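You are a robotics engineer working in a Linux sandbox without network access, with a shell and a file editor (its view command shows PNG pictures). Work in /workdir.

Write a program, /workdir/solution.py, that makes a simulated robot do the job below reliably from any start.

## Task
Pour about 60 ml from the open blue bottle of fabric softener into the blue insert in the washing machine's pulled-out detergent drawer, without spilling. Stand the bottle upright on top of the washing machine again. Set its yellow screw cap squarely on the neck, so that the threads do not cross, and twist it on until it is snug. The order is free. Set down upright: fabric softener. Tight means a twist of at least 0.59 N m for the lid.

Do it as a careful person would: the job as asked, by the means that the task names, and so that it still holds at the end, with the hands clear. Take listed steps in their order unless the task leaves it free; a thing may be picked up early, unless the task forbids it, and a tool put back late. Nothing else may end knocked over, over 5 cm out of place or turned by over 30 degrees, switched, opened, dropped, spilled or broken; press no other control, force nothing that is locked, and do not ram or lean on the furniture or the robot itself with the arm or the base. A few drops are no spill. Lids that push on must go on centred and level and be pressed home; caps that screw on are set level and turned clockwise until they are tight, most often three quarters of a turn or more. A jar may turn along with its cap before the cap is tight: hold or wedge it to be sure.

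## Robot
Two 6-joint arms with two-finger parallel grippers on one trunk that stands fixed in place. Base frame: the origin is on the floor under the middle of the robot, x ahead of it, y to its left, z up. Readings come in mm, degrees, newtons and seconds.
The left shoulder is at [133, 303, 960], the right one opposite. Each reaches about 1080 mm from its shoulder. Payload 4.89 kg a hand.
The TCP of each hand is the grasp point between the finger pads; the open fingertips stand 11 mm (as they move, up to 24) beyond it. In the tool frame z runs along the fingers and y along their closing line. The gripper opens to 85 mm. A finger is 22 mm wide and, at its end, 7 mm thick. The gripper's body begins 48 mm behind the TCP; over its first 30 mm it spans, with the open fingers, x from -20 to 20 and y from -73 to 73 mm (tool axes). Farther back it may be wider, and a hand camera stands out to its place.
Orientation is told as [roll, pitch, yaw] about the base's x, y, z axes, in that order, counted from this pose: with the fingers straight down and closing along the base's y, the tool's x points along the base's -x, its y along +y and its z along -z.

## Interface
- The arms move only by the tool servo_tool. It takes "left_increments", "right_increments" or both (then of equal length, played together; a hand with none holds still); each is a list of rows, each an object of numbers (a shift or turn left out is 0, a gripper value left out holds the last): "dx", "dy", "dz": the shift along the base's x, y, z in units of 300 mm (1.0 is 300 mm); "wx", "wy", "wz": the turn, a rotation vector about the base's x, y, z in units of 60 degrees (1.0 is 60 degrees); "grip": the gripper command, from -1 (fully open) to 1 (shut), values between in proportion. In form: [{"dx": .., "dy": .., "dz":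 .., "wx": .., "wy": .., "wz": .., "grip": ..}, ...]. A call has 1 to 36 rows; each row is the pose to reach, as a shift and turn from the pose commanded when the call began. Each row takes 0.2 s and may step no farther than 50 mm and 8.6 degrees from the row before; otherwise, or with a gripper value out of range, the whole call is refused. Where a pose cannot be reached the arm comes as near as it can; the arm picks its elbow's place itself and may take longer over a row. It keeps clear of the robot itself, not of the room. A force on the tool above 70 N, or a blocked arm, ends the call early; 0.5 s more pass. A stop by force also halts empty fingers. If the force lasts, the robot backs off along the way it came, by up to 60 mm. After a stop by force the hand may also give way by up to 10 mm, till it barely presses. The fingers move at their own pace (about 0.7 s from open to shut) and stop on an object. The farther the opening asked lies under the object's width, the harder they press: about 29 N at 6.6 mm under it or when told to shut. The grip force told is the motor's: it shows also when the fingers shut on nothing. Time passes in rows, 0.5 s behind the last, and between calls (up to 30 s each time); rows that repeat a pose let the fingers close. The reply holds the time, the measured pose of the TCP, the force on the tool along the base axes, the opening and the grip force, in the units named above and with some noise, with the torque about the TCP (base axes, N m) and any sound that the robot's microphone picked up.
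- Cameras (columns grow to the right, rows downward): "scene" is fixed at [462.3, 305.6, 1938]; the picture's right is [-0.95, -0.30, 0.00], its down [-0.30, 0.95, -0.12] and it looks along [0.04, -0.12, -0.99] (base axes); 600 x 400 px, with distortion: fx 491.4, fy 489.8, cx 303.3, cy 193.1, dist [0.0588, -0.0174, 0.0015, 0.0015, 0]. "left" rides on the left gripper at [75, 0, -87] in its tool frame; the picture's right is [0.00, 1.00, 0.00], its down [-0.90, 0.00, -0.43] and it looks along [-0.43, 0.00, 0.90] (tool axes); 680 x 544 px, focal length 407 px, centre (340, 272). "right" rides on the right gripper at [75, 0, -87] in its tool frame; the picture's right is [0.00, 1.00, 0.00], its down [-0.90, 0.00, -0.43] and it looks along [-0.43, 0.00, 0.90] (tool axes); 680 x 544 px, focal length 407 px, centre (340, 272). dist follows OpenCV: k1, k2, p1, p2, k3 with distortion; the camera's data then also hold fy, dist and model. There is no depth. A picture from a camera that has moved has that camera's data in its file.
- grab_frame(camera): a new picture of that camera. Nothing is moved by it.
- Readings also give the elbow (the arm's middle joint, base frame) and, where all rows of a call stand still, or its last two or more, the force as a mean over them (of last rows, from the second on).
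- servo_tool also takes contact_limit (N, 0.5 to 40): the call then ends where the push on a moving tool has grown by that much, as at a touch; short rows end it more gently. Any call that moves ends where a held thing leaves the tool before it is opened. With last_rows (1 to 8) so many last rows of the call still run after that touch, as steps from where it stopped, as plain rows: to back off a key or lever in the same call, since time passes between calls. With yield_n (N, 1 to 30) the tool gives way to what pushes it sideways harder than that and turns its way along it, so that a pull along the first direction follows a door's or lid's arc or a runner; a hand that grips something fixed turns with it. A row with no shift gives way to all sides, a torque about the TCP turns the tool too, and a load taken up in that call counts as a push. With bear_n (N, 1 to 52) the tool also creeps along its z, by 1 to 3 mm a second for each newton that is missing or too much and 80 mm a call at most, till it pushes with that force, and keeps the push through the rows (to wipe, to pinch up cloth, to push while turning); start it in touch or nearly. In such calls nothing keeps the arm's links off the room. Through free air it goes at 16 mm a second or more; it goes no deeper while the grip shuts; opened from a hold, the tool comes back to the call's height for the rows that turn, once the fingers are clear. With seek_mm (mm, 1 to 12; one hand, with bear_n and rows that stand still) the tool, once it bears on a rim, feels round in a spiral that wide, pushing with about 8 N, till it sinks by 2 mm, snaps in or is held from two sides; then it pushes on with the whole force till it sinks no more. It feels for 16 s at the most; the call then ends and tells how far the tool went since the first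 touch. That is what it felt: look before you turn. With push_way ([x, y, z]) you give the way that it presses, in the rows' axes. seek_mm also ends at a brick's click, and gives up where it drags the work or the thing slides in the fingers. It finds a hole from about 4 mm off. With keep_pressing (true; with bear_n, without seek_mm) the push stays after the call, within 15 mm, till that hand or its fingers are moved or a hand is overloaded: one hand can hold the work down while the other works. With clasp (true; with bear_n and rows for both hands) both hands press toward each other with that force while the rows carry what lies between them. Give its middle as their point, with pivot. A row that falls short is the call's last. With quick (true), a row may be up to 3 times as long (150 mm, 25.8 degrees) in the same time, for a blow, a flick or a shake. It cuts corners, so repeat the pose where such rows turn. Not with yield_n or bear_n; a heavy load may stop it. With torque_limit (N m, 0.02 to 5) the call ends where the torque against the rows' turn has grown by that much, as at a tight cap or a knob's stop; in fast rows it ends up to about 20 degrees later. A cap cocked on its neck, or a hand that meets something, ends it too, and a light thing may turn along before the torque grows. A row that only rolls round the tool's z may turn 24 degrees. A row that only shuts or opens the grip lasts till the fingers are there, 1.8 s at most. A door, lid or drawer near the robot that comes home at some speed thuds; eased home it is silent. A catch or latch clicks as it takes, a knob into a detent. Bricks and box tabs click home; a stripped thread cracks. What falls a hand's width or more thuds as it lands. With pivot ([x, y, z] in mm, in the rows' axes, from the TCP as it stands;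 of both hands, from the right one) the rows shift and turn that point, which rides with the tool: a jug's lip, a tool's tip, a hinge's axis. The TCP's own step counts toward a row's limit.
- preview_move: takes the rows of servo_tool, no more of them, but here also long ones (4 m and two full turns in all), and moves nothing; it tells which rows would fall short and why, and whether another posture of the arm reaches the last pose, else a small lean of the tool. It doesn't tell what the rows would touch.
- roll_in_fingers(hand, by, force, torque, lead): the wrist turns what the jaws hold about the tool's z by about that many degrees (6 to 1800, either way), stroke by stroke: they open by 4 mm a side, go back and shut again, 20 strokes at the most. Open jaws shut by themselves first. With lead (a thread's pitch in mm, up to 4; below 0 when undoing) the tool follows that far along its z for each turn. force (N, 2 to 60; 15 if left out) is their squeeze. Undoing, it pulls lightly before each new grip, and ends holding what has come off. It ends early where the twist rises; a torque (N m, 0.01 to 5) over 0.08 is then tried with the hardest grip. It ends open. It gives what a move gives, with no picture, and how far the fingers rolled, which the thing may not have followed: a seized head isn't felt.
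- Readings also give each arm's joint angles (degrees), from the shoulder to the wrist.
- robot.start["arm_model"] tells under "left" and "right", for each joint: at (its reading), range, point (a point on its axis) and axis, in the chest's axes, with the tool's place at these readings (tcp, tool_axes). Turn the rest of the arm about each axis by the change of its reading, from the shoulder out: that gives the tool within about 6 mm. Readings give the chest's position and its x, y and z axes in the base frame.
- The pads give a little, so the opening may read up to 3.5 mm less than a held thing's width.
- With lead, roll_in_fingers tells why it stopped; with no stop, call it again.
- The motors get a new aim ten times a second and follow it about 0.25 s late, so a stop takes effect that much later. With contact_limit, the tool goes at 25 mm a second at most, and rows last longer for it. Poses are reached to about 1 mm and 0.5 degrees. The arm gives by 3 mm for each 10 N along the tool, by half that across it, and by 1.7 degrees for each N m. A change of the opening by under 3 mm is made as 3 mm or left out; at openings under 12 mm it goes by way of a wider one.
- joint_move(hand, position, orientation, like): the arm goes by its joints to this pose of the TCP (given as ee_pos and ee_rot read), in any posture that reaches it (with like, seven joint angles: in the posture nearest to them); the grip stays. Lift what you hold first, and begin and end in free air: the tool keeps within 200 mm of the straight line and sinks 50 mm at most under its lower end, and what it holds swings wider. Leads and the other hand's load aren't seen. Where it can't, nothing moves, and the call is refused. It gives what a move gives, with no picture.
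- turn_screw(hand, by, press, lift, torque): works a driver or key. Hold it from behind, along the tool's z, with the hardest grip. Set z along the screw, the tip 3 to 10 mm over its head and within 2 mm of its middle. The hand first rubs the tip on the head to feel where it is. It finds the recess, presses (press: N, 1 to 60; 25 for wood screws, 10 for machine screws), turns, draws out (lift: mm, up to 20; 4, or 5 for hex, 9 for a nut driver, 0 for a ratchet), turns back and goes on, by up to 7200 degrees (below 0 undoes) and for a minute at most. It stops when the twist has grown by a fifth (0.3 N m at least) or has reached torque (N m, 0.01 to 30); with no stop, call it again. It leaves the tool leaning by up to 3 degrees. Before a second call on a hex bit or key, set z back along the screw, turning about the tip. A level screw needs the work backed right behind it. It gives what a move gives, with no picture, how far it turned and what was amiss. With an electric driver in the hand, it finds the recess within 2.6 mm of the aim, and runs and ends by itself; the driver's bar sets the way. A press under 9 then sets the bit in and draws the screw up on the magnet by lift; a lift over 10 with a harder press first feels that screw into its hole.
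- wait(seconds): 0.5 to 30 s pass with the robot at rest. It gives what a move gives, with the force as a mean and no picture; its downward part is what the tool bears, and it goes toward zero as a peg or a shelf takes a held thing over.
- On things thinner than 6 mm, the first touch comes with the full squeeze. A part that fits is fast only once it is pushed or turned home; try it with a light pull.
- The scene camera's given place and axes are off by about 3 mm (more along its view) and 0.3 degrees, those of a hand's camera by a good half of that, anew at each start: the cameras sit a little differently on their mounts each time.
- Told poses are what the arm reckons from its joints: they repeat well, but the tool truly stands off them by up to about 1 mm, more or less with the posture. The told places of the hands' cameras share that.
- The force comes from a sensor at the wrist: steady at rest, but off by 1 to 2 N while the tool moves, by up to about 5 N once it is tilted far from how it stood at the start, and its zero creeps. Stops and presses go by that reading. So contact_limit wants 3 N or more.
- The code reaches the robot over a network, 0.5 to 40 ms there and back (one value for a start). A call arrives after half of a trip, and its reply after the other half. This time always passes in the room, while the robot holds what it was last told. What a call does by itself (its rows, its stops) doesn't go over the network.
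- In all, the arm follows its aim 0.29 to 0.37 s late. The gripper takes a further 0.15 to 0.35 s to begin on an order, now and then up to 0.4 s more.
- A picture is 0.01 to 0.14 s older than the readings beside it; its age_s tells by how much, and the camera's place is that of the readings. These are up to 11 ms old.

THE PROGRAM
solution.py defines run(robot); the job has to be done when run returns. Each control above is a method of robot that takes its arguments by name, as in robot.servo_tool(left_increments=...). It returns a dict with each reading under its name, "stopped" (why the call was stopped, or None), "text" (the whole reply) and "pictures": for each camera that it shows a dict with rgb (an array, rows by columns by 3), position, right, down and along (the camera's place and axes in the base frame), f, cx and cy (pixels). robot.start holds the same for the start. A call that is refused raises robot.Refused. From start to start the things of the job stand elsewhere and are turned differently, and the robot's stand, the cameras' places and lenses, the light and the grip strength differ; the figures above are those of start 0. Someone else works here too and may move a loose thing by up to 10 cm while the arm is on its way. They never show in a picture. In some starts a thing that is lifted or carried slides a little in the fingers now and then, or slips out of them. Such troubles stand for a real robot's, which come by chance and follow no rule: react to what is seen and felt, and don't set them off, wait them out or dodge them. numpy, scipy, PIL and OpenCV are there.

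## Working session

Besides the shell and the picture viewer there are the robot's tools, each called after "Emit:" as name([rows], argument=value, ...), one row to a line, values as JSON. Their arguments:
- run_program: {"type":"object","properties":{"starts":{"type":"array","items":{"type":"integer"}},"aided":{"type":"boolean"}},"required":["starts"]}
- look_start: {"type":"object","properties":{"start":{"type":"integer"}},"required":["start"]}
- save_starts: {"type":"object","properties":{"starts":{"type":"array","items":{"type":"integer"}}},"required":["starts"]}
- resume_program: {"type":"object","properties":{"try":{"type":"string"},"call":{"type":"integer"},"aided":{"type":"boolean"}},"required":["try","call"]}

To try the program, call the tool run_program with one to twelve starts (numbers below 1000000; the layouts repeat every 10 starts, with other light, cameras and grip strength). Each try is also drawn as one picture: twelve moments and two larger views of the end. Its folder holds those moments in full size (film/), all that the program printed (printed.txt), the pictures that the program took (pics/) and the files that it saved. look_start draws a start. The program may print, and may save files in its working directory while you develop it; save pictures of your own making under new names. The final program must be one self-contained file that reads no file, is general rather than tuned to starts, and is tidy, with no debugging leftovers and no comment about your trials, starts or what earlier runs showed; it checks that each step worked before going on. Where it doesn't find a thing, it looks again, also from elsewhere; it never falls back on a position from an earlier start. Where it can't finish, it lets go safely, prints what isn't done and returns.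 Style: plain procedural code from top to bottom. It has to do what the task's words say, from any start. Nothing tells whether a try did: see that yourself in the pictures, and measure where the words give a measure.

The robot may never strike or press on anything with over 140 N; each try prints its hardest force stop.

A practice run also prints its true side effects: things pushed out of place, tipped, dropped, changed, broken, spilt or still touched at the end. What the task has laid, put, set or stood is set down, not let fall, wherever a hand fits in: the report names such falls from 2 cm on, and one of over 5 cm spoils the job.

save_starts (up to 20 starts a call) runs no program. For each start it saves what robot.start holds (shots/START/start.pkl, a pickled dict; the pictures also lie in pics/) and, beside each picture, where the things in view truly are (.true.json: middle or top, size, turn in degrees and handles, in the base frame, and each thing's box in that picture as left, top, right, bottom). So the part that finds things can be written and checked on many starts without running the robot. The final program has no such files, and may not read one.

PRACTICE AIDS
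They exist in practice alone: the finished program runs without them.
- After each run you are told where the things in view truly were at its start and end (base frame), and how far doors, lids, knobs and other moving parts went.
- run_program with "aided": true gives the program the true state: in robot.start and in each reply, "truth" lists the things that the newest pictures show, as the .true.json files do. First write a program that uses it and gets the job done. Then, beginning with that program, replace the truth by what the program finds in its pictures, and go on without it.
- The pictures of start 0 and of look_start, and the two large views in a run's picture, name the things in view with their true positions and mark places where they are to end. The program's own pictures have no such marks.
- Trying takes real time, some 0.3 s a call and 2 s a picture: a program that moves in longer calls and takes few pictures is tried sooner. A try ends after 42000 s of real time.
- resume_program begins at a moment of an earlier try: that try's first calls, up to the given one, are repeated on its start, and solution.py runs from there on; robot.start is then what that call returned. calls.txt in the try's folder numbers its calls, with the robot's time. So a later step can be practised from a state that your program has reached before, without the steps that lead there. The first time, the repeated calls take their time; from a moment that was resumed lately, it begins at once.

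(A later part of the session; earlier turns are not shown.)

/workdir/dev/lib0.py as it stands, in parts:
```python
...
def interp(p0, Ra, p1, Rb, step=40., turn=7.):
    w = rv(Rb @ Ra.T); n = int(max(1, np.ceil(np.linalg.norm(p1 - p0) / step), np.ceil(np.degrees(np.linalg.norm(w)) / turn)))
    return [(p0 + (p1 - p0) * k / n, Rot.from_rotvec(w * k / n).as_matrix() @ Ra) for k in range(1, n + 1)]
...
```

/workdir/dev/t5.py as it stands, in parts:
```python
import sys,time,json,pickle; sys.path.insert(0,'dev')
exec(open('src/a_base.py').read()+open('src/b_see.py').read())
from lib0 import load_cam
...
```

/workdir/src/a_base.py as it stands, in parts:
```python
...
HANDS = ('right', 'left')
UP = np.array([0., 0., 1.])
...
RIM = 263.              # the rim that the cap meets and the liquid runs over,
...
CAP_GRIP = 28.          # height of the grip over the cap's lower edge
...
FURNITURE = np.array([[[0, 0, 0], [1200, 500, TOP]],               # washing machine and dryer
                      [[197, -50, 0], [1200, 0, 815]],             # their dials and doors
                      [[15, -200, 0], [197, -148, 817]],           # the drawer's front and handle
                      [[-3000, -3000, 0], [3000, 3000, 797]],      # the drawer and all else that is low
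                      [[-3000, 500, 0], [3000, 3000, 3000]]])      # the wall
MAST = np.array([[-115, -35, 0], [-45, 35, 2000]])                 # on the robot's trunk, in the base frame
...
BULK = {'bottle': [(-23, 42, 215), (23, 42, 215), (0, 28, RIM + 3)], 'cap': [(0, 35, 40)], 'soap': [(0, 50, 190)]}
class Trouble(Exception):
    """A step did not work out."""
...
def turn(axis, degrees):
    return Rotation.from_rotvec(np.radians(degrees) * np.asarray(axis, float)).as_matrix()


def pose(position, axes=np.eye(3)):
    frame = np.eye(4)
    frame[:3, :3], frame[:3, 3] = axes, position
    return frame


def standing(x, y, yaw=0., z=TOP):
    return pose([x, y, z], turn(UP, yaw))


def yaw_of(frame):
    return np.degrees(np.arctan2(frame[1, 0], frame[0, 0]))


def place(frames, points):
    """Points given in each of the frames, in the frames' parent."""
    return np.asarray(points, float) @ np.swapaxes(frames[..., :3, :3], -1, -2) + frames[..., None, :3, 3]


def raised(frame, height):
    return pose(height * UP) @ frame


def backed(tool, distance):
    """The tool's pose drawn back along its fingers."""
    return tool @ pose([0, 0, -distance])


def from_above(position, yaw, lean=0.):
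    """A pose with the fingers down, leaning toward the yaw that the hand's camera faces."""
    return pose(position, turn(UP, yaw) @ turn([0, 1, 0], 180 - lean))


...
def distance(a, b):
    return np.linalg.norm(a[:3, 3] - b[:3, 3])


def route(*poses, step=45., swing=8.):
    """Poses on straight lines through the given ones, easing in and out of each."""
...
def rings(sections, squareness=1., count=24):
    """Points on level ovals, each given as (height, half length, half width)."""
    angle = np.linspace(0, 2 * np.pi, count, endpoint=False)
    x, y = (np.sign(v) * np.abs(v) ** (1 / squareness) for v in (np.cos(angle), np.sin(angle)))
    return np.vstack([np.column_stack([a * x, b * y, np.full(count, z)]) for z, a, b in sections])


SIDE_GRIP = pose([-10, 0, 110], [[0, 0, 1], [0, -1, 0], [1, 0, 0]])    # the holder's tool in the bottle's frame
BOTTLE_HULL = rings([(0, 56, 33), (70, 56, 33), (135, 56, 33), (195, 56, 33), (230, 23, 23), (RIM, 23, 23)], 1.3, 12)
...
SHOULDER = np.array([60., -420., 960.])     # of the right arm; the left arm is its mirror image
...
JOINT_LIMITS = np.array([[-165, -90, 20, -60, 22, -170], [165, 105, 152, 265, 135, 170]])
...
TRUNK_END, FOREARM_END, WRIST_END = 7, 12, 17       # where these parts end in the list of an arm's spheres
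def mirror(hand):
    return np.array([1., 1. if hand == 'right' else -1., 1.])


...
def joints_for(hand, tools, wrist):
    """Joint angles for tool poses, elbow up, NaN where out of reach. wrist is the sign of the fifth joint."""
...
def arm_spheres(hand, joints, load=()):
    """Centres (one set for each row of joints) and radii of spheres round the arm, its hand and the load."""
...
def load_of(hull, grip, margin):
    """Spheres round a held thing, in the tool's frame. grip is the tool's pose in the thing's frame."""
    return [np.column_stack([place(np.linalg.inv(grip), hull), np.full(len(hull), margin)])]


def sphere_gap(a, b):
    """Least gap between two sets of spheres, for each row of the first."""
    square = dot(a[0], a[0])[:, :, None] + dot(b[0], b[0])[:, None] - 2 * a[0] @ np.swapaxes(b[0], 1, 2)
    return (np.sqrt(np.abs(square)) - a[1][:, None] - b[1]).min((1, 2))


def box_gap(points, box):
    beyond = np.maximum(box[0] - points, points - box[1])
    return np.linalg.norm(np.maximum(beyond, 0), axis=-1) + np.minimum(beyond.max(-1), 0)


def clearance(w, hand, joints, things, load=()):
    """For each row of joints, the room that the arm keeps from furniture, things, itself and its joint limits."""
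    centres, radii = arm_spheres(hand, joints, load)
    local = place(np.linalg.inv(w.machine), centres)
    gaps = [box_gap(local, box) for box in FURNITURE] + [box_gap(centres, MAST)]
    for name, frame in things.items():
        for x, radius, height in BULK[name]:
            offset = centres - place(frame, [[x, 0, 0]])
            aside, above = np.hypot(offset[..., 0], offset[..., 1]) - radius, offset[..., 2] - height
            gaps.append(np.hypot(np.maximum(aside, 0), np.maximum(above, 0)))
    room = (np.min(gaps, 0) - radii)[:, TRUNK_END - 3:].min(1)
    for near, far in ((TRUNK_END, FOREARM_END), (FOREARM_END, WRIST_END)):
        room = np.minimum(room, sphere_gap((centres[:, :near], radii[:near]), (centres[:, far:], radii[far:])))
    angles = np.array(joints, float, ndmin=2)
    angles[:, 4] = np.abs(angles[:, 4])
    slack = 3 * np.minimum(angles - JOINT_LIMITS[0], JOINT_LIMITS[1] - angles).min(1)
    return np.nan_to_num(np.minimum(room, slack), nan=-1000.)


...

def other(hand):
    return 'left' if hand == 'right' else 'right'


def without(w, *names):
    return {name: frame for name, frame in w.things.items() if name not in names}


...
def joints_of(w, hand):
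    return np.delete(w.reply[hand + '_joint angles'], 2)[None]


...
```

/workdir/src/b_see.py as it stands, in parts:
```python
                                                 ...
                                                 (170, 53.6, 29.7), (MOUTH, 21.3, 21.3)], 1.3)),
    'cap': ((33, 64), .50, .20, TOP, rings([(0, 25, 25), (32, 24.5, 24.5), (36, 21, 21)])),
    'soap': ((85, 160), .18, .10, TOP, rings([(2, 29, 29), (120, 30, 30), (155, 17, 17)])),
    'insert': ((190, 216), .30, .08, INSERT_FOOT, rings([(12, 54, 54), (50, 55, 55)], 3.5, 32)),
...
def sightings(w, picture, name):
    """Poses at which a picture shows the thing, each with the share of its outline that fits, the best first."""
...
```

View /workdir/dev/a.png

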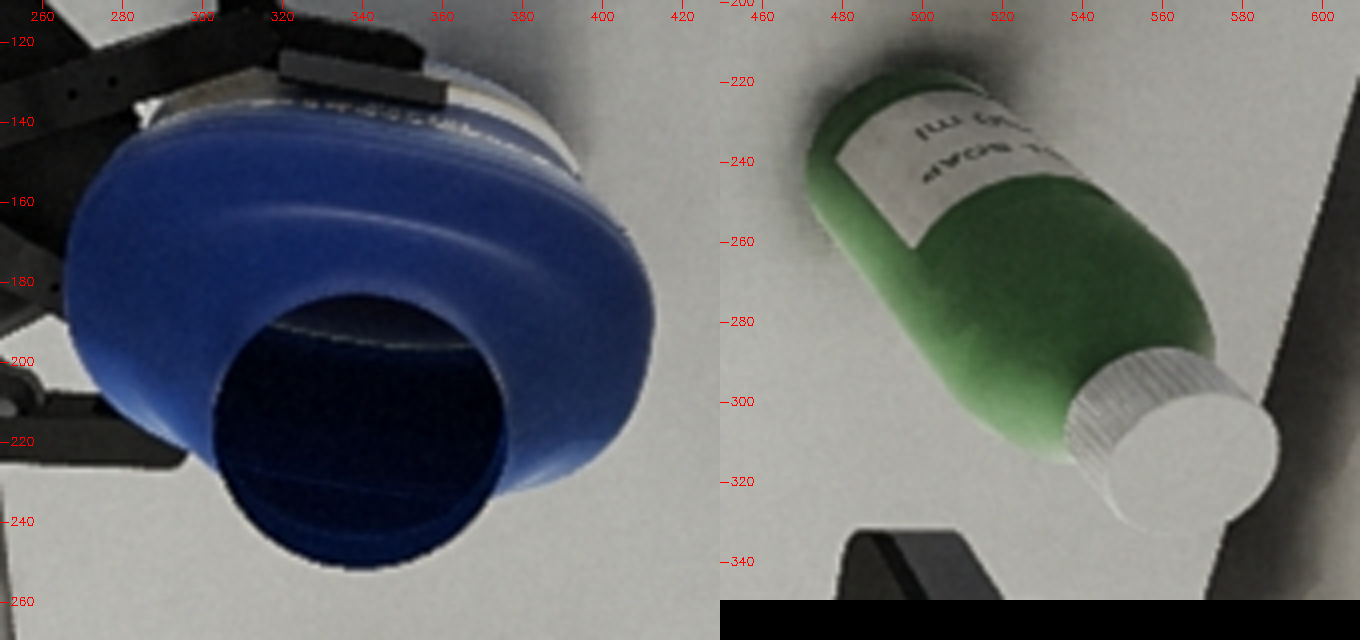

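```bash
cd /workdir/src; python - <<'E'
s=open('a_base.py').read()
old=s[s.index("def clearance(w, hand, joints, things, load=()):"):s.index("def other(hand):")]
new='''def room_round(w, hand, joints, things, load=()):
    """For each row of joints, the room that the arm keeps from the furniture, the things and itself."""
    centres, radii = arm_spheres(hand, joints, load)
    local = place(np.linalg.inv(w.machine), centres)
    gaps = [box_gap(local, box) for box in FURNITURE] + [box_gap(centres, MAST)]
    for name, frame in things.items():
        for x, radius, height in BULK[name]:
            offset = centres - place(frame, [[x, 0, 0]])
            aside, above = np.hypot(offset[..., 0], offset[..., 1]) - radius, offset[..., 2] - height
            gaps.append(np.hypot(np.maximum(aside, 0), np.maximum(above, 0)))
    room = (np.min(gaps, 0) - radii)[:, TRUNK_END - 3:].min(1)
    for near, far in ((TRUNK_END, FOREARM_END), (FOREARM_END, WRIST_END)):
        room = np.minimum(room, sphere_gap((centres[:, :near], radii[:near]), (centres[:, far:], radii[far:])))
    return room


def clearance(w, hand, joints, things, load=()):
    """The room round the arm or its distance from joint limits and singular postures, whichever is less."""
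    angles = np.array(joints)
    angles[:, 4] = np.abs(angles[:, 4])
    slack = 3 * np.minimum(angles - JOINT_LIMITS[0], JOINT_LIMITS[1] - angles).min(1)
    return np.nan_to_num(np.minimum(room_round(w, hand, joints, things, load), slack), nan=-1000.)


def swept(hand, joints, load=()):
    """All the spheres that an arm passes through, as one set."""
    centres, radii = arm_spheres(hand, joints, load)
    return centres.reshape(1, -1, 3), np.tile(radii, len(centres))


'''
s=s.replace(old,new)
s+='''def body_of(w, hand):
    return arm_spheres(hand, joints_of(w, hand))


'''
open('a_base.py','w').write(s)
s=open('b_see.py').read()
s=s.replace("rings([(0, 25, 25), (32, 24.5, 24.5), (36, 21, 21)])","rings([(0, 23, 23), (32.5, 24, 24), (35, 22, 22)], count=40)")
s=s.replace("rings([(2, 29, 29), (120, 30, 30), (155, 17, 17)])","rings([(2, 29, 29), (128, 28.5, 28.5)])")
open('b_see.py','w').write(s)
E
cat > c_plan.py <<'E'
# ---------------------------------------------------------------- planning

TILTS = np.arange(0., 111., 5.)
APPROACH = 125.         # a hand starts this far from its grip
CARRY = 25.             # the holder carries the bottle this high over the top


def way_between(w, hand, wrist, start, goal, things, load=(), avoid=None, **pace):
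    """A clear path from start to goal, straight or else over the things, and its joints; None if there is none."""
    for height in (0, 1050, 1190, 1270):
        over = [raised(end, height - end[2, 3]) for end in (start, goal) if end[2, 3] < height - 10]
        path = route(start, *over, goal, **pace)
        joints = joints_for(hand, [start, *path], wrist)
        if not np.abs(np.diff(joints, axis=0)).max() < 40:
            continue
        room = clearance(w, hand, joints, things, load)
        if avoid is not None:
            room = np.minimum(room, sphere_gap(arm_spheres(hand, joints, load), avoid))
        if room.min() >= min(0, room[0], room[-1]) - 2:
            return path, joints
    return None


def grips_from_above(w, hand, spot, things, avoid=None, leans=(0,)):
    """Clear poses for gripping at a spot from above, the most comfortable first."""
    for lean in leans:
        grips = np.array([from_above(spot, yaw, lean) for yaw in range(0, 360, 15)])
        room = np.full(len(grips), 10.)
        for back in (APPROACH, 0):
            joints = joints_for(hand, backed(grips, back), 1)
            room = np.minimum(room, clearance(w, hand, joints, things))
            if avoid is not None:
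                room = np.minimum(room, sphere_gap(arm_spheres(hand, joints), avoid))
        order = np.argsort(np.abs(joints[:, 5]) / 10 - room)
        yield from grips[order][room[order] >= 0]


def pouring_pose(pour, tilt):
    """The bottle's pose at a tilt, with its lip over the aim."""
    axes = turn(UP, pour.yaw) @ turn([1, 0, 0], -pour.side * tilt)
    lip = np.r_[pour.aim[:2] - 8 * pour.side * turn(UP, pour.yaw)[:2, 1], np.interp(tilt, TILTS, pour.heights)]
    return pose(lip - axes @ [0, 21 * pour.side, RIM], axes)


def pouring_aim(w):
    """The middle of that part of the insert which is not under the machine's front."""
    x, y = (np.linalg.inv(w.machine) @ w.things['insert'])[:2, 3]
    return place(w.machine, [[x, min(y, (y - 58) / 2), 0]])[0]


def pour_options(w, holder):
    """Ways for a hand to pour, each with the lowest lip heights that keep everything clear, the best first."""
    load, things, options = load_of(BOTTLE_HULL, SIDE_GRIP, 16), without(w, 'bottle'), []
    for yaw in yaw_of(w.machine) + np.arange(0, 360, 15):
        for side, wrist in ((1, -1), (-1, -1), (1, 1), (-1, 1)):
            pour = SimpleNamespace(holder=holder, wrist=wrist, yaw=yaw, side=side, aim=pouring_aim(w), heights=0 * TILTS)
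            bottles = np.array([pouring_pose(pour, tilt) for tilt in TILTS])
            pour.heights += 825 - place(bottles, BOTTLE_HULL)[..., 2].min(1)
            for _ in range(12):
                tools = bottles @ SIDE_GRIP
                tools[:, 2, 3] += pour.heights
                joints = joints_for(holder, tools, wrist)
                if not np.abs(joints[0, 5]) < 90:
                    break
                room = clearance(w, holder, joints, things, load)
                if room.min() >= 0:
                    pour.heights[TILTS >= 85] = pour.heights[TILTS >= 85].max()
                    pour.heights = np.maximum.accumulate(pour.heights[::-1])[::-1]
                    pour.cost = pour.heights[-1] - 2 * min(np.abs(joints[:, 4]).min(), 45) + np.abs(joints[:, 2] - 100).max() / 2
                    options.append(pour)
                    break
                pour.heights += 8 * (room < 0)
    return sorted(options, key=lambda option: option.cost)


def station_room(w, pour, bottles):
    """For bottles standing so, the room for the holder to grip them from the side and the capper from above."""
    capper, things = other(pour.holder), without(w, 'bottle')
    shoulder = SHOULDER * mirror(capper)
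    necks = np.array([from_above(foot + RIM * UP, np.degrees(np.arctan2(*(foot - shoulder)[1::-1])))
                      for foot in bottles[:, :3, 3]])
    room = np.full(len(bottles), 30.)
    for back in (0, APPROACH):
        holding = joints_for(pour.holder, backed(bottles @ SIDE_GRIP, back), pour.wrist)
        capping = joints_for(capper, backed(necks, back), 1)
        room = np.min([room, clearance(w, pour.holder, holding, things), clearance(w, capper, capping, things),
                       sphere_gap(arm_spheres(pour.holder, holding), arm_spheres(capper, capping))], 0)
    for frame in things.values():
        room = np.minimum(room, np.linalg.norm(bottles[:, :2, 3] - frame[:2, 3], axis=1) - 125)
    return np.nan_to_num(room, nan=-1000.)


def leads_to_pour(w, pour, bottle):
    """Whether the holder can carry the bottle between this place and the insert."""
    return way_between(w, pour.holder, pour.wrist, raised(bottle, CARRY) @ SIDE_GRIP, pouring_pose(pour, 0) @ SIDE_GRIP,
                       without(w, 'bottle'), load_of(BOTTLE_HULL, SIDE_GRIP, 10)) is not None


def cap_grips(w, hand, things, avoid):
    return grips_from_above(w, hand, w.things['cap'][:3, 3] + CAP_GRIP * UP, things, avoid, leans=(0, 20, 35))


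def stations(w, pour, near):
    """Places well within the top where the holder can stand the bottle and the capper close it, the best first."""
    bottles = np.array([w.machine @ standing(x, y, yaw) for x in range(90, 491, 40) for y in range(120, 341, 36)
                        for yaw in range(0, 360, 15)])
    room = station_room(w, pour, bottles)
    twist = np.degrees(np.arccos(np.clip(bottles[:, :3, 0] @ turn(UP, pour.yaw)[:, 0], -1, 1)))
    cost = np.linalg.norm(bottles[:, :2, 3] - near[:2], axis=1) / 10 + twist / 6 - room
    order = np.argsort(cost)
    for bottle in bottles[order][room[order] >= 0][:150]:
        holder = arm_spheres(pour.holder, joints_for(pour.holder, bottle @ SIDE_GRIP, pour.wrist))
        grips = cap_grips(w, other(pour.holder), dict(without(w, 'cap'), bottle=bottle), holder)
        if leads_to_pour(w, pour, bottle) and next(grips, None) is not None:
            yield bottle


def watch_poses(w, pour):
    """Poses from which the capper's camera sees the insert and the bottle's neck, clear of the pouring arm."""
    capper, mouth = other(pour.holder), pour.yaw + 90 * pour.side
    holding = joints_for(pour.holder, [pouring_pose(pour, tilt) @ SIDE_GRIP for tilt in TILTS[::2]], pour.wrist)
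    choices = [(off, far, z) for off in range(-105, 106, 15) for far in (90, 130, 170, 210) for z in (990, 1050, 1110)]
    tools = np.array([from_above(pour.aim + turn(UP, mouth + off) @ [far, 0, z], mouth + off + 180)
                      for off, far, z in choices])
    joints = joints_for(capper, tools, 1)
    room = np.minimum(clearance(w, capper, joints, without(w, 'bottle')), sphere_gap(
        arm_spheres(capper, joints), swept(pour.holder, holding, load_of(BOTTLE_HULL, SIDE_GRIP, 25))))
    behind_front = place(np.linalg.inv(w.machine) @ tools, [[75, 0, -87]])[:, 0, 1]
    cost = np.abs(choices) @ [.5, 1, 1] + 3 * np.maximum(behind_front + 20, 0)
    order = np.argsort(cost)
    return tools[order][room[order] >= 5]


def choose_pour(w):
    """The holder and its way of pouring: the best that has a station on the top to go with it."""
    options = [option for hand in HANDS for option in pour_options(w, hand)[:8]]
    for pour in options:
        watch = watch_poses(w, pour)
        pour.cost += distance(watch[0], pose(pour.aim + 800 * UP)) / 4 if len(watch) else 200
    for pour in sorted(options, key=lambda option: option.cost):
        if next(stations(w, pour, pour.aim), None) is not None:
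            return pour
    raise Trouble('found no way to reach both the bottle and the insert')


E
python - <<'E'
s=open('a_base.py').read()
s=s.replace("return {name: frame for name, frame in w.things.items() if name not in names}","\"\"\"The things on the top that are in the way, leaving out those named.\"\"\"\n    return {name: frame for name, frame in w.things.items() if name in BULK and name not in names}")
open('a_base.py','w').write(s)
E
cat > ../dev/t6.py <<'E'
import sys,time,json,pickle; sys.path.insert(0,'dev')
exec(open('src/a_base.py').read()+open('src/b_see.py').read()+open('src/c_plan.py').read())
from t2 import things
np.set_printoptions(precision=0,suppress=True,linewidth=200)
def world(s):
    st=pickle.load(open(f'shots/{s}/start.pkl','rb')); T=things(s); P=st['pictures']
    w=SimpleNamespace(machine=None,things={},reply=st)
    tt=T['washing machine top']; w.machine=standing(*tt['top'][:2],tt['yaw']+90,0)@pose([-293,-238,0])
    for name in ('insert','bottle','cap','soap'):
        w.things[name]=max([v for c in P for v in sightings(w,P[c],name)],key=lambda v:v[0])[1]
    return w
if __name__=='__main__':
  for s in range(10):
    w=world(s); t0=time.time()
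    for h in HANDS:
        o=pour_options(w,h); print(s,h,len(o),[(int(p.yaw),p.side,p.wrist,int(p.heights[-1]),int(p.cost)) for p in o[:8]])
    t1=time.time(); p=choose_pour(w); t2=time.time(); b=next(stations(w,p,p.aim)); wp=watch_poses(w,p)
    print('   ->',p.holder,p.yaw,p.side,p.wrist,p.heights[[0,6,12,14,16,18]],'q',joints_for(p.holder,pouring_pose(p,90)@SIDE_GRIP,p.wrist)[0],'station',b[:2,3],round(yaw_of(b)),'watch',wp[0][:3,3] if len(wp) else None,'t %.1f %.1f'%(t1-t0,t2-t1))
    here=np.array([w.things['bottle'],w.things['bottle']@standing(0,0,180,0)]); print('      direct',station_room(w,p,here),[leads_to_pour(w,p,x) for x in here])
E
cd ..; python dev/t6.py
```

```text
0 right 15 [(150, -1, 1, 883, 808), (30, 1, -1, 883, 813), (15, 1, -1, 883, 814), (165, -1, 1, 883, 815), (45, 1, -1, 891, 818), (60, -1, -1, 891, 820), (60, 1, -1, 867, 821), (180, -1, 1, 883, 823)]
0 left 12 [(315, 1, -1, 867, 796), (300, 1, -1, 875, 809), (330, 1, -1, 883, 810), (210, 1, 1, 923, 847), (330, -1, -1, 923, 854), (225, 1, 1, 923, 854), (345, -1, -1, 923, 856), (315, -1, -1, 923, 859)]
   -> right 45.0 1 -1 [1096. 1067.  967.  926.  898.  892.] q [  2.  21. 129.  61. -47. -90.] station [477. 192.] 45 watch [336.  17. 990.] t 2.3 4.3
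      direct [-1000. -1000.] [False, False]
1 right 16 [(150, -1, 1, 867, 788), (165, -1, 1, 867, 794), (135, -1, 1, 867, 800), (30, 1, -1, 867, 800), (180, -1, 1, 867, 801), (15, 1, -1, 867, 802), (45, 1, -1, 867, 805), (195, -1, 1, 867, 807)]
1 left 13 [(330, 1, -1, 867, 792), (315, 1, -1, 867, 795), (300, 1, -1, 867, 797), (285, 1, -1, 875, 843), (315, -1, -1, 923, 851), (330, -1, -1, 923, 854), (345, -1, -1, 923, 855), (180, 1, 1, 923, 859)]
   -> right 30.0 1 -1 [1096. 1067.  967.  926.  882.  868.] q [  1.  18. 145.  73. -61. -90.] station [437. 192.] 30 watch [318.  18. 990.] t 2.1 4.4
      direct [    7. -1000.] [True, False]
2 right 15 [(165, -1, 1, 875, 805), (150, -1, 1, 883, 806), (15, 1, -1, 875, 807), (30, 1, -1, 883, 814), (45, 1, -1, 891, 819), (60, -1, -1, 891, 820), (180, -1, 1, 883, 821), (45, -1, -1, 899, 825)]
2 left 12 [(315, 1, -1, 867, 796), (300, 1, -1, 867, 799), (330, 1, -1, 875, 802), (210, -1, 1, 875, 837), (210, 1, 1, 923, 846), (195, 1, 1, 923, 853), (330, -1, -1, 923, 854), (225, 1, 1, 923, 854)]
   -> right 15.0 1 -1 [1096. 1075.  967.  926.  890.  876.] q [ 20.  17. 144.  71. -95. -90.] station [437. 192.] 30 watch [625.  14. 990.] t 2.1 4.4
      direct [   -0. -1000.] [True, False]
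3 right 14 [(30, 1, -1, 867, 794), (0, 1, -1, 867, 796), (15, 1, -1, 867, 796), (150, -1, 1, 867, 797), (45, 1, -1, 875, 803), (165, -1, 1, 867, 806), (135, -1, 1, 875, 813), (180, -1, 1, 867, 817)]
3 left 14 [(315, 1, -1, 867, 791), (300, 1, -1, 867, 795), (345, 1, -1, 883, 802), (330, 1, -1, 883, 806), (315, -1, -1, 923, 847), (285, 1, -1, 875, 847), (330, -1, -1, 923, 849), (0, -1, -1, 923, 851)]
   -> right 30.0 1 -1 [1096. 1075.  967.  926.  882.  868.] q [  3.  24. 132.  66. -63. -90.] station [527. 192.] 30 watch [395.  29. 990.] t 2.3 3.8
      direct [-1000. -1000.] [False, False]
4 right 14 [(30, 1, -1, 867, 795), (150, -1, 1, 867, 795), (15, 1, -1, 867, 797), (165, -1, 1, 867, 803), (45, 1, -1, 875, 803), (135, -1, 1, 875, 812), (180, -1, 1, 867, 812), (60, -1, -1, 891, 820)]
4 left 12 [(330, 1, -1, 867, 791), (315, 1, -1, 867, 793), (300, 1, -1, 867, 795), (345, 1, -1, 883, 803), (285, 1, -1, 875, 849), (315, -1, -1, 923, 849), (330, -1, -1, 923, 850), (345, -1, -1, 923, 853)]
   -> right 30.0 1 -1 [1096. 1075.  967.  926.  882.  868.] q [  3.  23. 135.  68. -63. -90.] station [487. 192.] 30 watch [377.  32. 990.] t 2.3 3.9
      direct [-1000. -1000.] [False, False]
5 right 16 [(150, -1, 1, 867, 789), (165, -1, 1, 867, 796), (30, 1, -1, 867, 799), (135, -1, 1, 867, 799), (15, 1, -1, 867, 801), (180, -1, 1, 867, 803), (45, 1, -1, 867, 803), (210, -1, 1, 867, 816)]
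5 left 13 [(330, 1, -1, 867, 792), (315, 1, -1, 867, 794), (300, 1, -1, 867, 796), (285, 1, -1, 875, 845), (315, -1, -1, 923, 850), (330, -1, -1, 923, 853), (345, -1, -1, 923, 855), (225, 1, 1, 923, 861)]
   -> right 30.0 1 -1 [1096. 1067.  967.  926.  882.  868.] q [  2.  19. 143.  72. -62. -90.] station [437. 192.] 30 watch [329.  21. 990.] t 2.2 4.1
      direct [    9. -1000.] [True, False]
6 right 14 [(15, 1, -1, 875, 805), (30, 1, -1, 883, 810), (150, -1, 1, 883, 812), (165, -1, 1, 875, 812), (45, -1, -1, 891, 815), (45, 1, -1, 891, 816), (60, -1, -1, 891, 818), (180, -1, 1, 883, 830)]
6 left 15 [(315, 1, -1, 867, 794), (330, 1, -1, 875, 800), (300, 1, -1, 867, 802), (345, 1, -1, 891, 812), (210, 1, 1, 923, 851), (330, -1, -1, 923, 851), (0, -1, -1, 923, 853), (345, -1, -1, 923, 854)]
   -> right 15.0 1 -1 [1096. 1075.  967.  926.  898.  876.] q [ 17.  20. 138.  68. -92. -90.] station [487. 192.] 30 watch [671.  16. 990.] t 2.1 4.0
      direct [  -98. -1000.] [True, False]
7 right 14 [(165, -1, 1, 875, 791), (225, 1, 1, 875, 803), (29, -1, -1, 883, 818), (180, -1, 1, 907, 823), (210, -1, 1, 907, 830), (195, -1, 1, 915, 835), (210, 1, 1, 907, 837), (225, -1, 1, 923, 849)]
7 left 15 [(285, 1, -1, 875, 805), (-45, 1, -1, 883, 808), (300, 1, -1, 891, 819), (270, 1, -1, 867, 838), (225, 1, 1, 875, 842), (210, 1, 1, 907, 843), (195, 1, 1, 923, 847), (300, -1, -1, 923, 850)]
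   -> right 165.0 -1 1 [1096. 1075.  967.  926.  882.  876.] q [ -4.  33. 111.  54.  79.  90.] station [530. -46.] 120 watch [237.  -4. 990.] t 2.1 3.1
      direct [-1000. -1000.] [False, False]
8 right 16 [(150, -1, 1, 883, 803), (165, -1, 1, 883, 808), (30, 1, -1, 883, 817), (15, 1, -1, 883, 817), (210, -1, 1, 875, 819), (45, 1, -1, 891, 821), (60, -1, -1, 891, 821), (180, -1, 1, 891, 823)]
8 left 17 [(315, 1, -1, 867, 799), (300, 1, -1, 867, 801), (330, 1, -1, 875, 804), (210, -1, 1, 875, 827), (195, -1, 1, 891, 836), (210, 1, 1, 923, 840), (195, 1, 1, 923, 846), (180, 1, 1, 923, 852)]
   -> right 150.0 -1 1 [1094. 1075.  967.  926.  898.  884.] q [  5.  35. 105.  50.  55.  90.] station [387. 192.] 150 watch [574.  23. 990.] t 1.9 3.6
      direct [-1000.   -55.] [False, False]
9 right 17 [(150, -1, 1, 867, 789), (165, -1, 1, 867, 795), (30, 1, -1, 867, 799), (15, 1, -1, 867, 801), (180, -1, 1, 867, 802), (45, 1, -1, 883, 814), (45, -1, -1, 891, 819), (135, -1, 1, 883, 819)]
9 left 16 [(330, 1, -1, 867, 793), (315, 1, -1, 867, 796), (300, 1, -1, 867, 798), (210, -1, 1, 875, 839), (210, 1, 1, 923, 845), (285, 1, -1, 875, 851), (195, 1, 1, 923, 852), (315, -1, -1, 923, 854)]
   -> right 30.0 1 -1 [1096. 1075.  967.  926.  882.  868.] q [  5.  19. 143.  72. -65. -90.] station [437. 192.] 30 watch [319.  35. 990.] t 2.0 3.9
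      direct [  -85. -1000.] [True, False]
```

```bash
cd /workdir; python - <<'E'
s=open('src/c_plan.py').read()
s=s.replace("""                    pour.cost = pour.heights[-1] - 2 * min(np.abs(joints[:, 4]).min(), 45) + np.abs(joints[:, 2] - 100).max() / 2
""","""                    pour.cost = (pour.heights[-1] - 2 * min(np.abs(joints[:, 4]).min(), 45)
                                 + np.abs(joints[:, 2] - 100).max() - 15 * wrist)
""")
s=s.replace("range(-105, 106, 15)","range(-135, 136, 15)").replace("[.5, 1, 1]","[.2, 1, 1]")
open('src/c_plan.py','w').write(s)
E
cat > dev/t7.py <<'E'
import sys; sys.path.insert(0,'dev')
from t6 import *
rng=np.random.default_rng(0)
for s in range(10):
    w=world(s); p=choose_pour(w); b=next(stations(w,p,p.aim)); wp=watch_poses(w,p)
    print(s,'->',p.holder,p.yaw,p.side,p.wrist,p.heights[[0,6,12,14,16,18]],'q',joints_for(p.holder,pouring_pose(p,90)@SIDE_GRIP,p.wrist)[0],'station',b[:2,3],round(yaw_of(b)),'watch',wp[0][:3,3] if len(wp) else None, round(yaw_of(wp[0])))
for (u,v,a) in [(-247,-72,0),(-447,-72,0),(-347,-172,0),(-347,-272,0),(-250,-270,45),(-150,-290,45),(-280,-150,22),(100,-420,90),(200,-470,90),(300,-420,90),(450,-380,90),(550,-330,135)]:
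    w=world(1); M=np.linalg.inv(standing(u,v,a,0)); w.machine=M
    w.things=dict(insert=M@standing(107,rng.uniform(-80,-33),0,741),bottle=M@standing(rng.uniform(100,400),rng.uniform(60,330),rng.uniform(0,180)),cap=M@standing(453,148),soap=M@standing(rng.uniform(320,530),338))
    feas={}
    for h in HANDS:
        for p in pour_options(w,h)[:8]:
            if not feas.get((h,p.wrist)): feas[h,p.wrist]=next(stations(w,p,p.aim),None) is not None
    try:
        p=choose_pour(w); print((u,v,a),feas,p.holder,round(p.yaw),p.side,p.wrist,p.heights[-1],len(watch_poses(w,p)))
    except Trouble as e: print((u,v,a),feas,e)
E
python dev/t7.py
```

```text
0 -> right 45.0 1 -1 [1096. 1067.  967.  926.  898.  892.] q [  2.  21. 129.  61. -47. -90.] station [477. 192.] 45 watch [336.  17. 990.] 180
1 -> right 30.0 1 -1 [1096. 1067.  967.  926.  882.  868.] q [  1.  18. 145.  73. -61. -90.] station [437. 192.] 30 watch [318.  18. 990.] 165
2 -> right 15.0 1 -1 [1096. 1075.  967.  926.  890.  876.] q [ 20.  17. 144.  71. -95. -90.] station [437. 192.] 30 watch [625.  14. 990.] 0
3 -> right 30.0 1 -1 [1096. 1075.  967.  926.  882.  868.] q [  3.  24. 132.  66. -63. -90.] station [527. 192.] 30 watch [395.  29. 990.] 165
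4 -> right 30.0 1 -1 [1096. 1075.  967.  926.  882.  868.] q [  3.  23. 135.  68. -63. -90.] station [487. 192.] 30 watch [377.  32. 990.] 165
5 -> right 30.0 1 -1 [1096. 1067.  967.  926.  882.  868.] q [  2.  19. 143.  72. -62. -90.] station [437. 192.] 30 watch [329.  21. 990.] 165
6 -> right 45.0 -1 -1 [1136. 1107.  975.  942.  914.  892.] q [ 49.  24. 125.  59. -94.  90.] station [487. 192.] 45 watch [592. -76. 990.] -45
7 -> right 165.0 -1 1 [1096. 1075.  967.  926.  882.  876.] q [ -4.  33. 111.  54.  79.  90.] station [530. -46.] 120 watch [237.  -4. 990.] 135
8 -> right 150.0 -1 1 [1094. 1075.  967.  926.  898.  884.] q [  5.  35. 105.  50.  55.  90.] station [387. 192.] 150 watch [574.  23. 990.] 0
9 -> right 30.0 1 -1 [1096. 1075.  967.  926.  882.  868.] q [  5.  19. 143.  72. -65. -90.] station [437. 192.] 30 watch [319.  35. 990.] 165
(-247, -72, 0) {('right', 1): True, ('right', -1): True, ('left', 1): False, ('left', -1): False} right 150 -1 1 883.876296719735 109
(-447, -72, 0) {('right', 1): False, ('right', -1): True, ('left', -1): False, ('left', 1): False} right 45 1 -1 891.876296719735 148
(-347, -172, 0) {('right', -1): True, ('right', 1): False, ('left', 1): False, ('left', -1): False} right 60 1 -1 875.876296719735 137
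(-347, -272, 0) {('right', -1): True, ('left', 1): False} right 60 1 -1 875.876296719735 148
(-250, -270, 45) {('right', 1): True, ('right', -1): True, ('left', -1): True, ('left', 1): False} right 165 -1 1 867.876296719735 119
(-150, -290, 45) {('right', 1): False, ('right', -1): True, ('left', 1): False, ('left', -1): True} left -30 1 -1 867.876296719735 92
(-280, -150, 22) {('right', 1): True, ('right', -1): True, ('left', -1): True, ('left', 1): False} right 158 -1 1 883.876296719735 136
(100, -420, 90) {('right', 1): False, ('right', -1): False, ('left', 1): True, ('left', -1): True} left 210 1 1 867.876296719735 139
(200, -470, 90) {('right', -1): False, ('right', 1): False, ('left', 1): True, ('left', -1): True} left 210 1 1 867.876296719735 133
(300, -420, 90) {('right', -1): True, ('right', 1): False, ('left', 1): True} left 195 1 1 875.876296719735 96
(450, -380, 90) {('right', -1): True, ('left', 1): True} left 180 1 1 875.876296719735 42
(550, -330, 135) {('right', -1): False, ('left', 1): True, ('left', -1): True} left -135 1 1 867.876296719735 126
```

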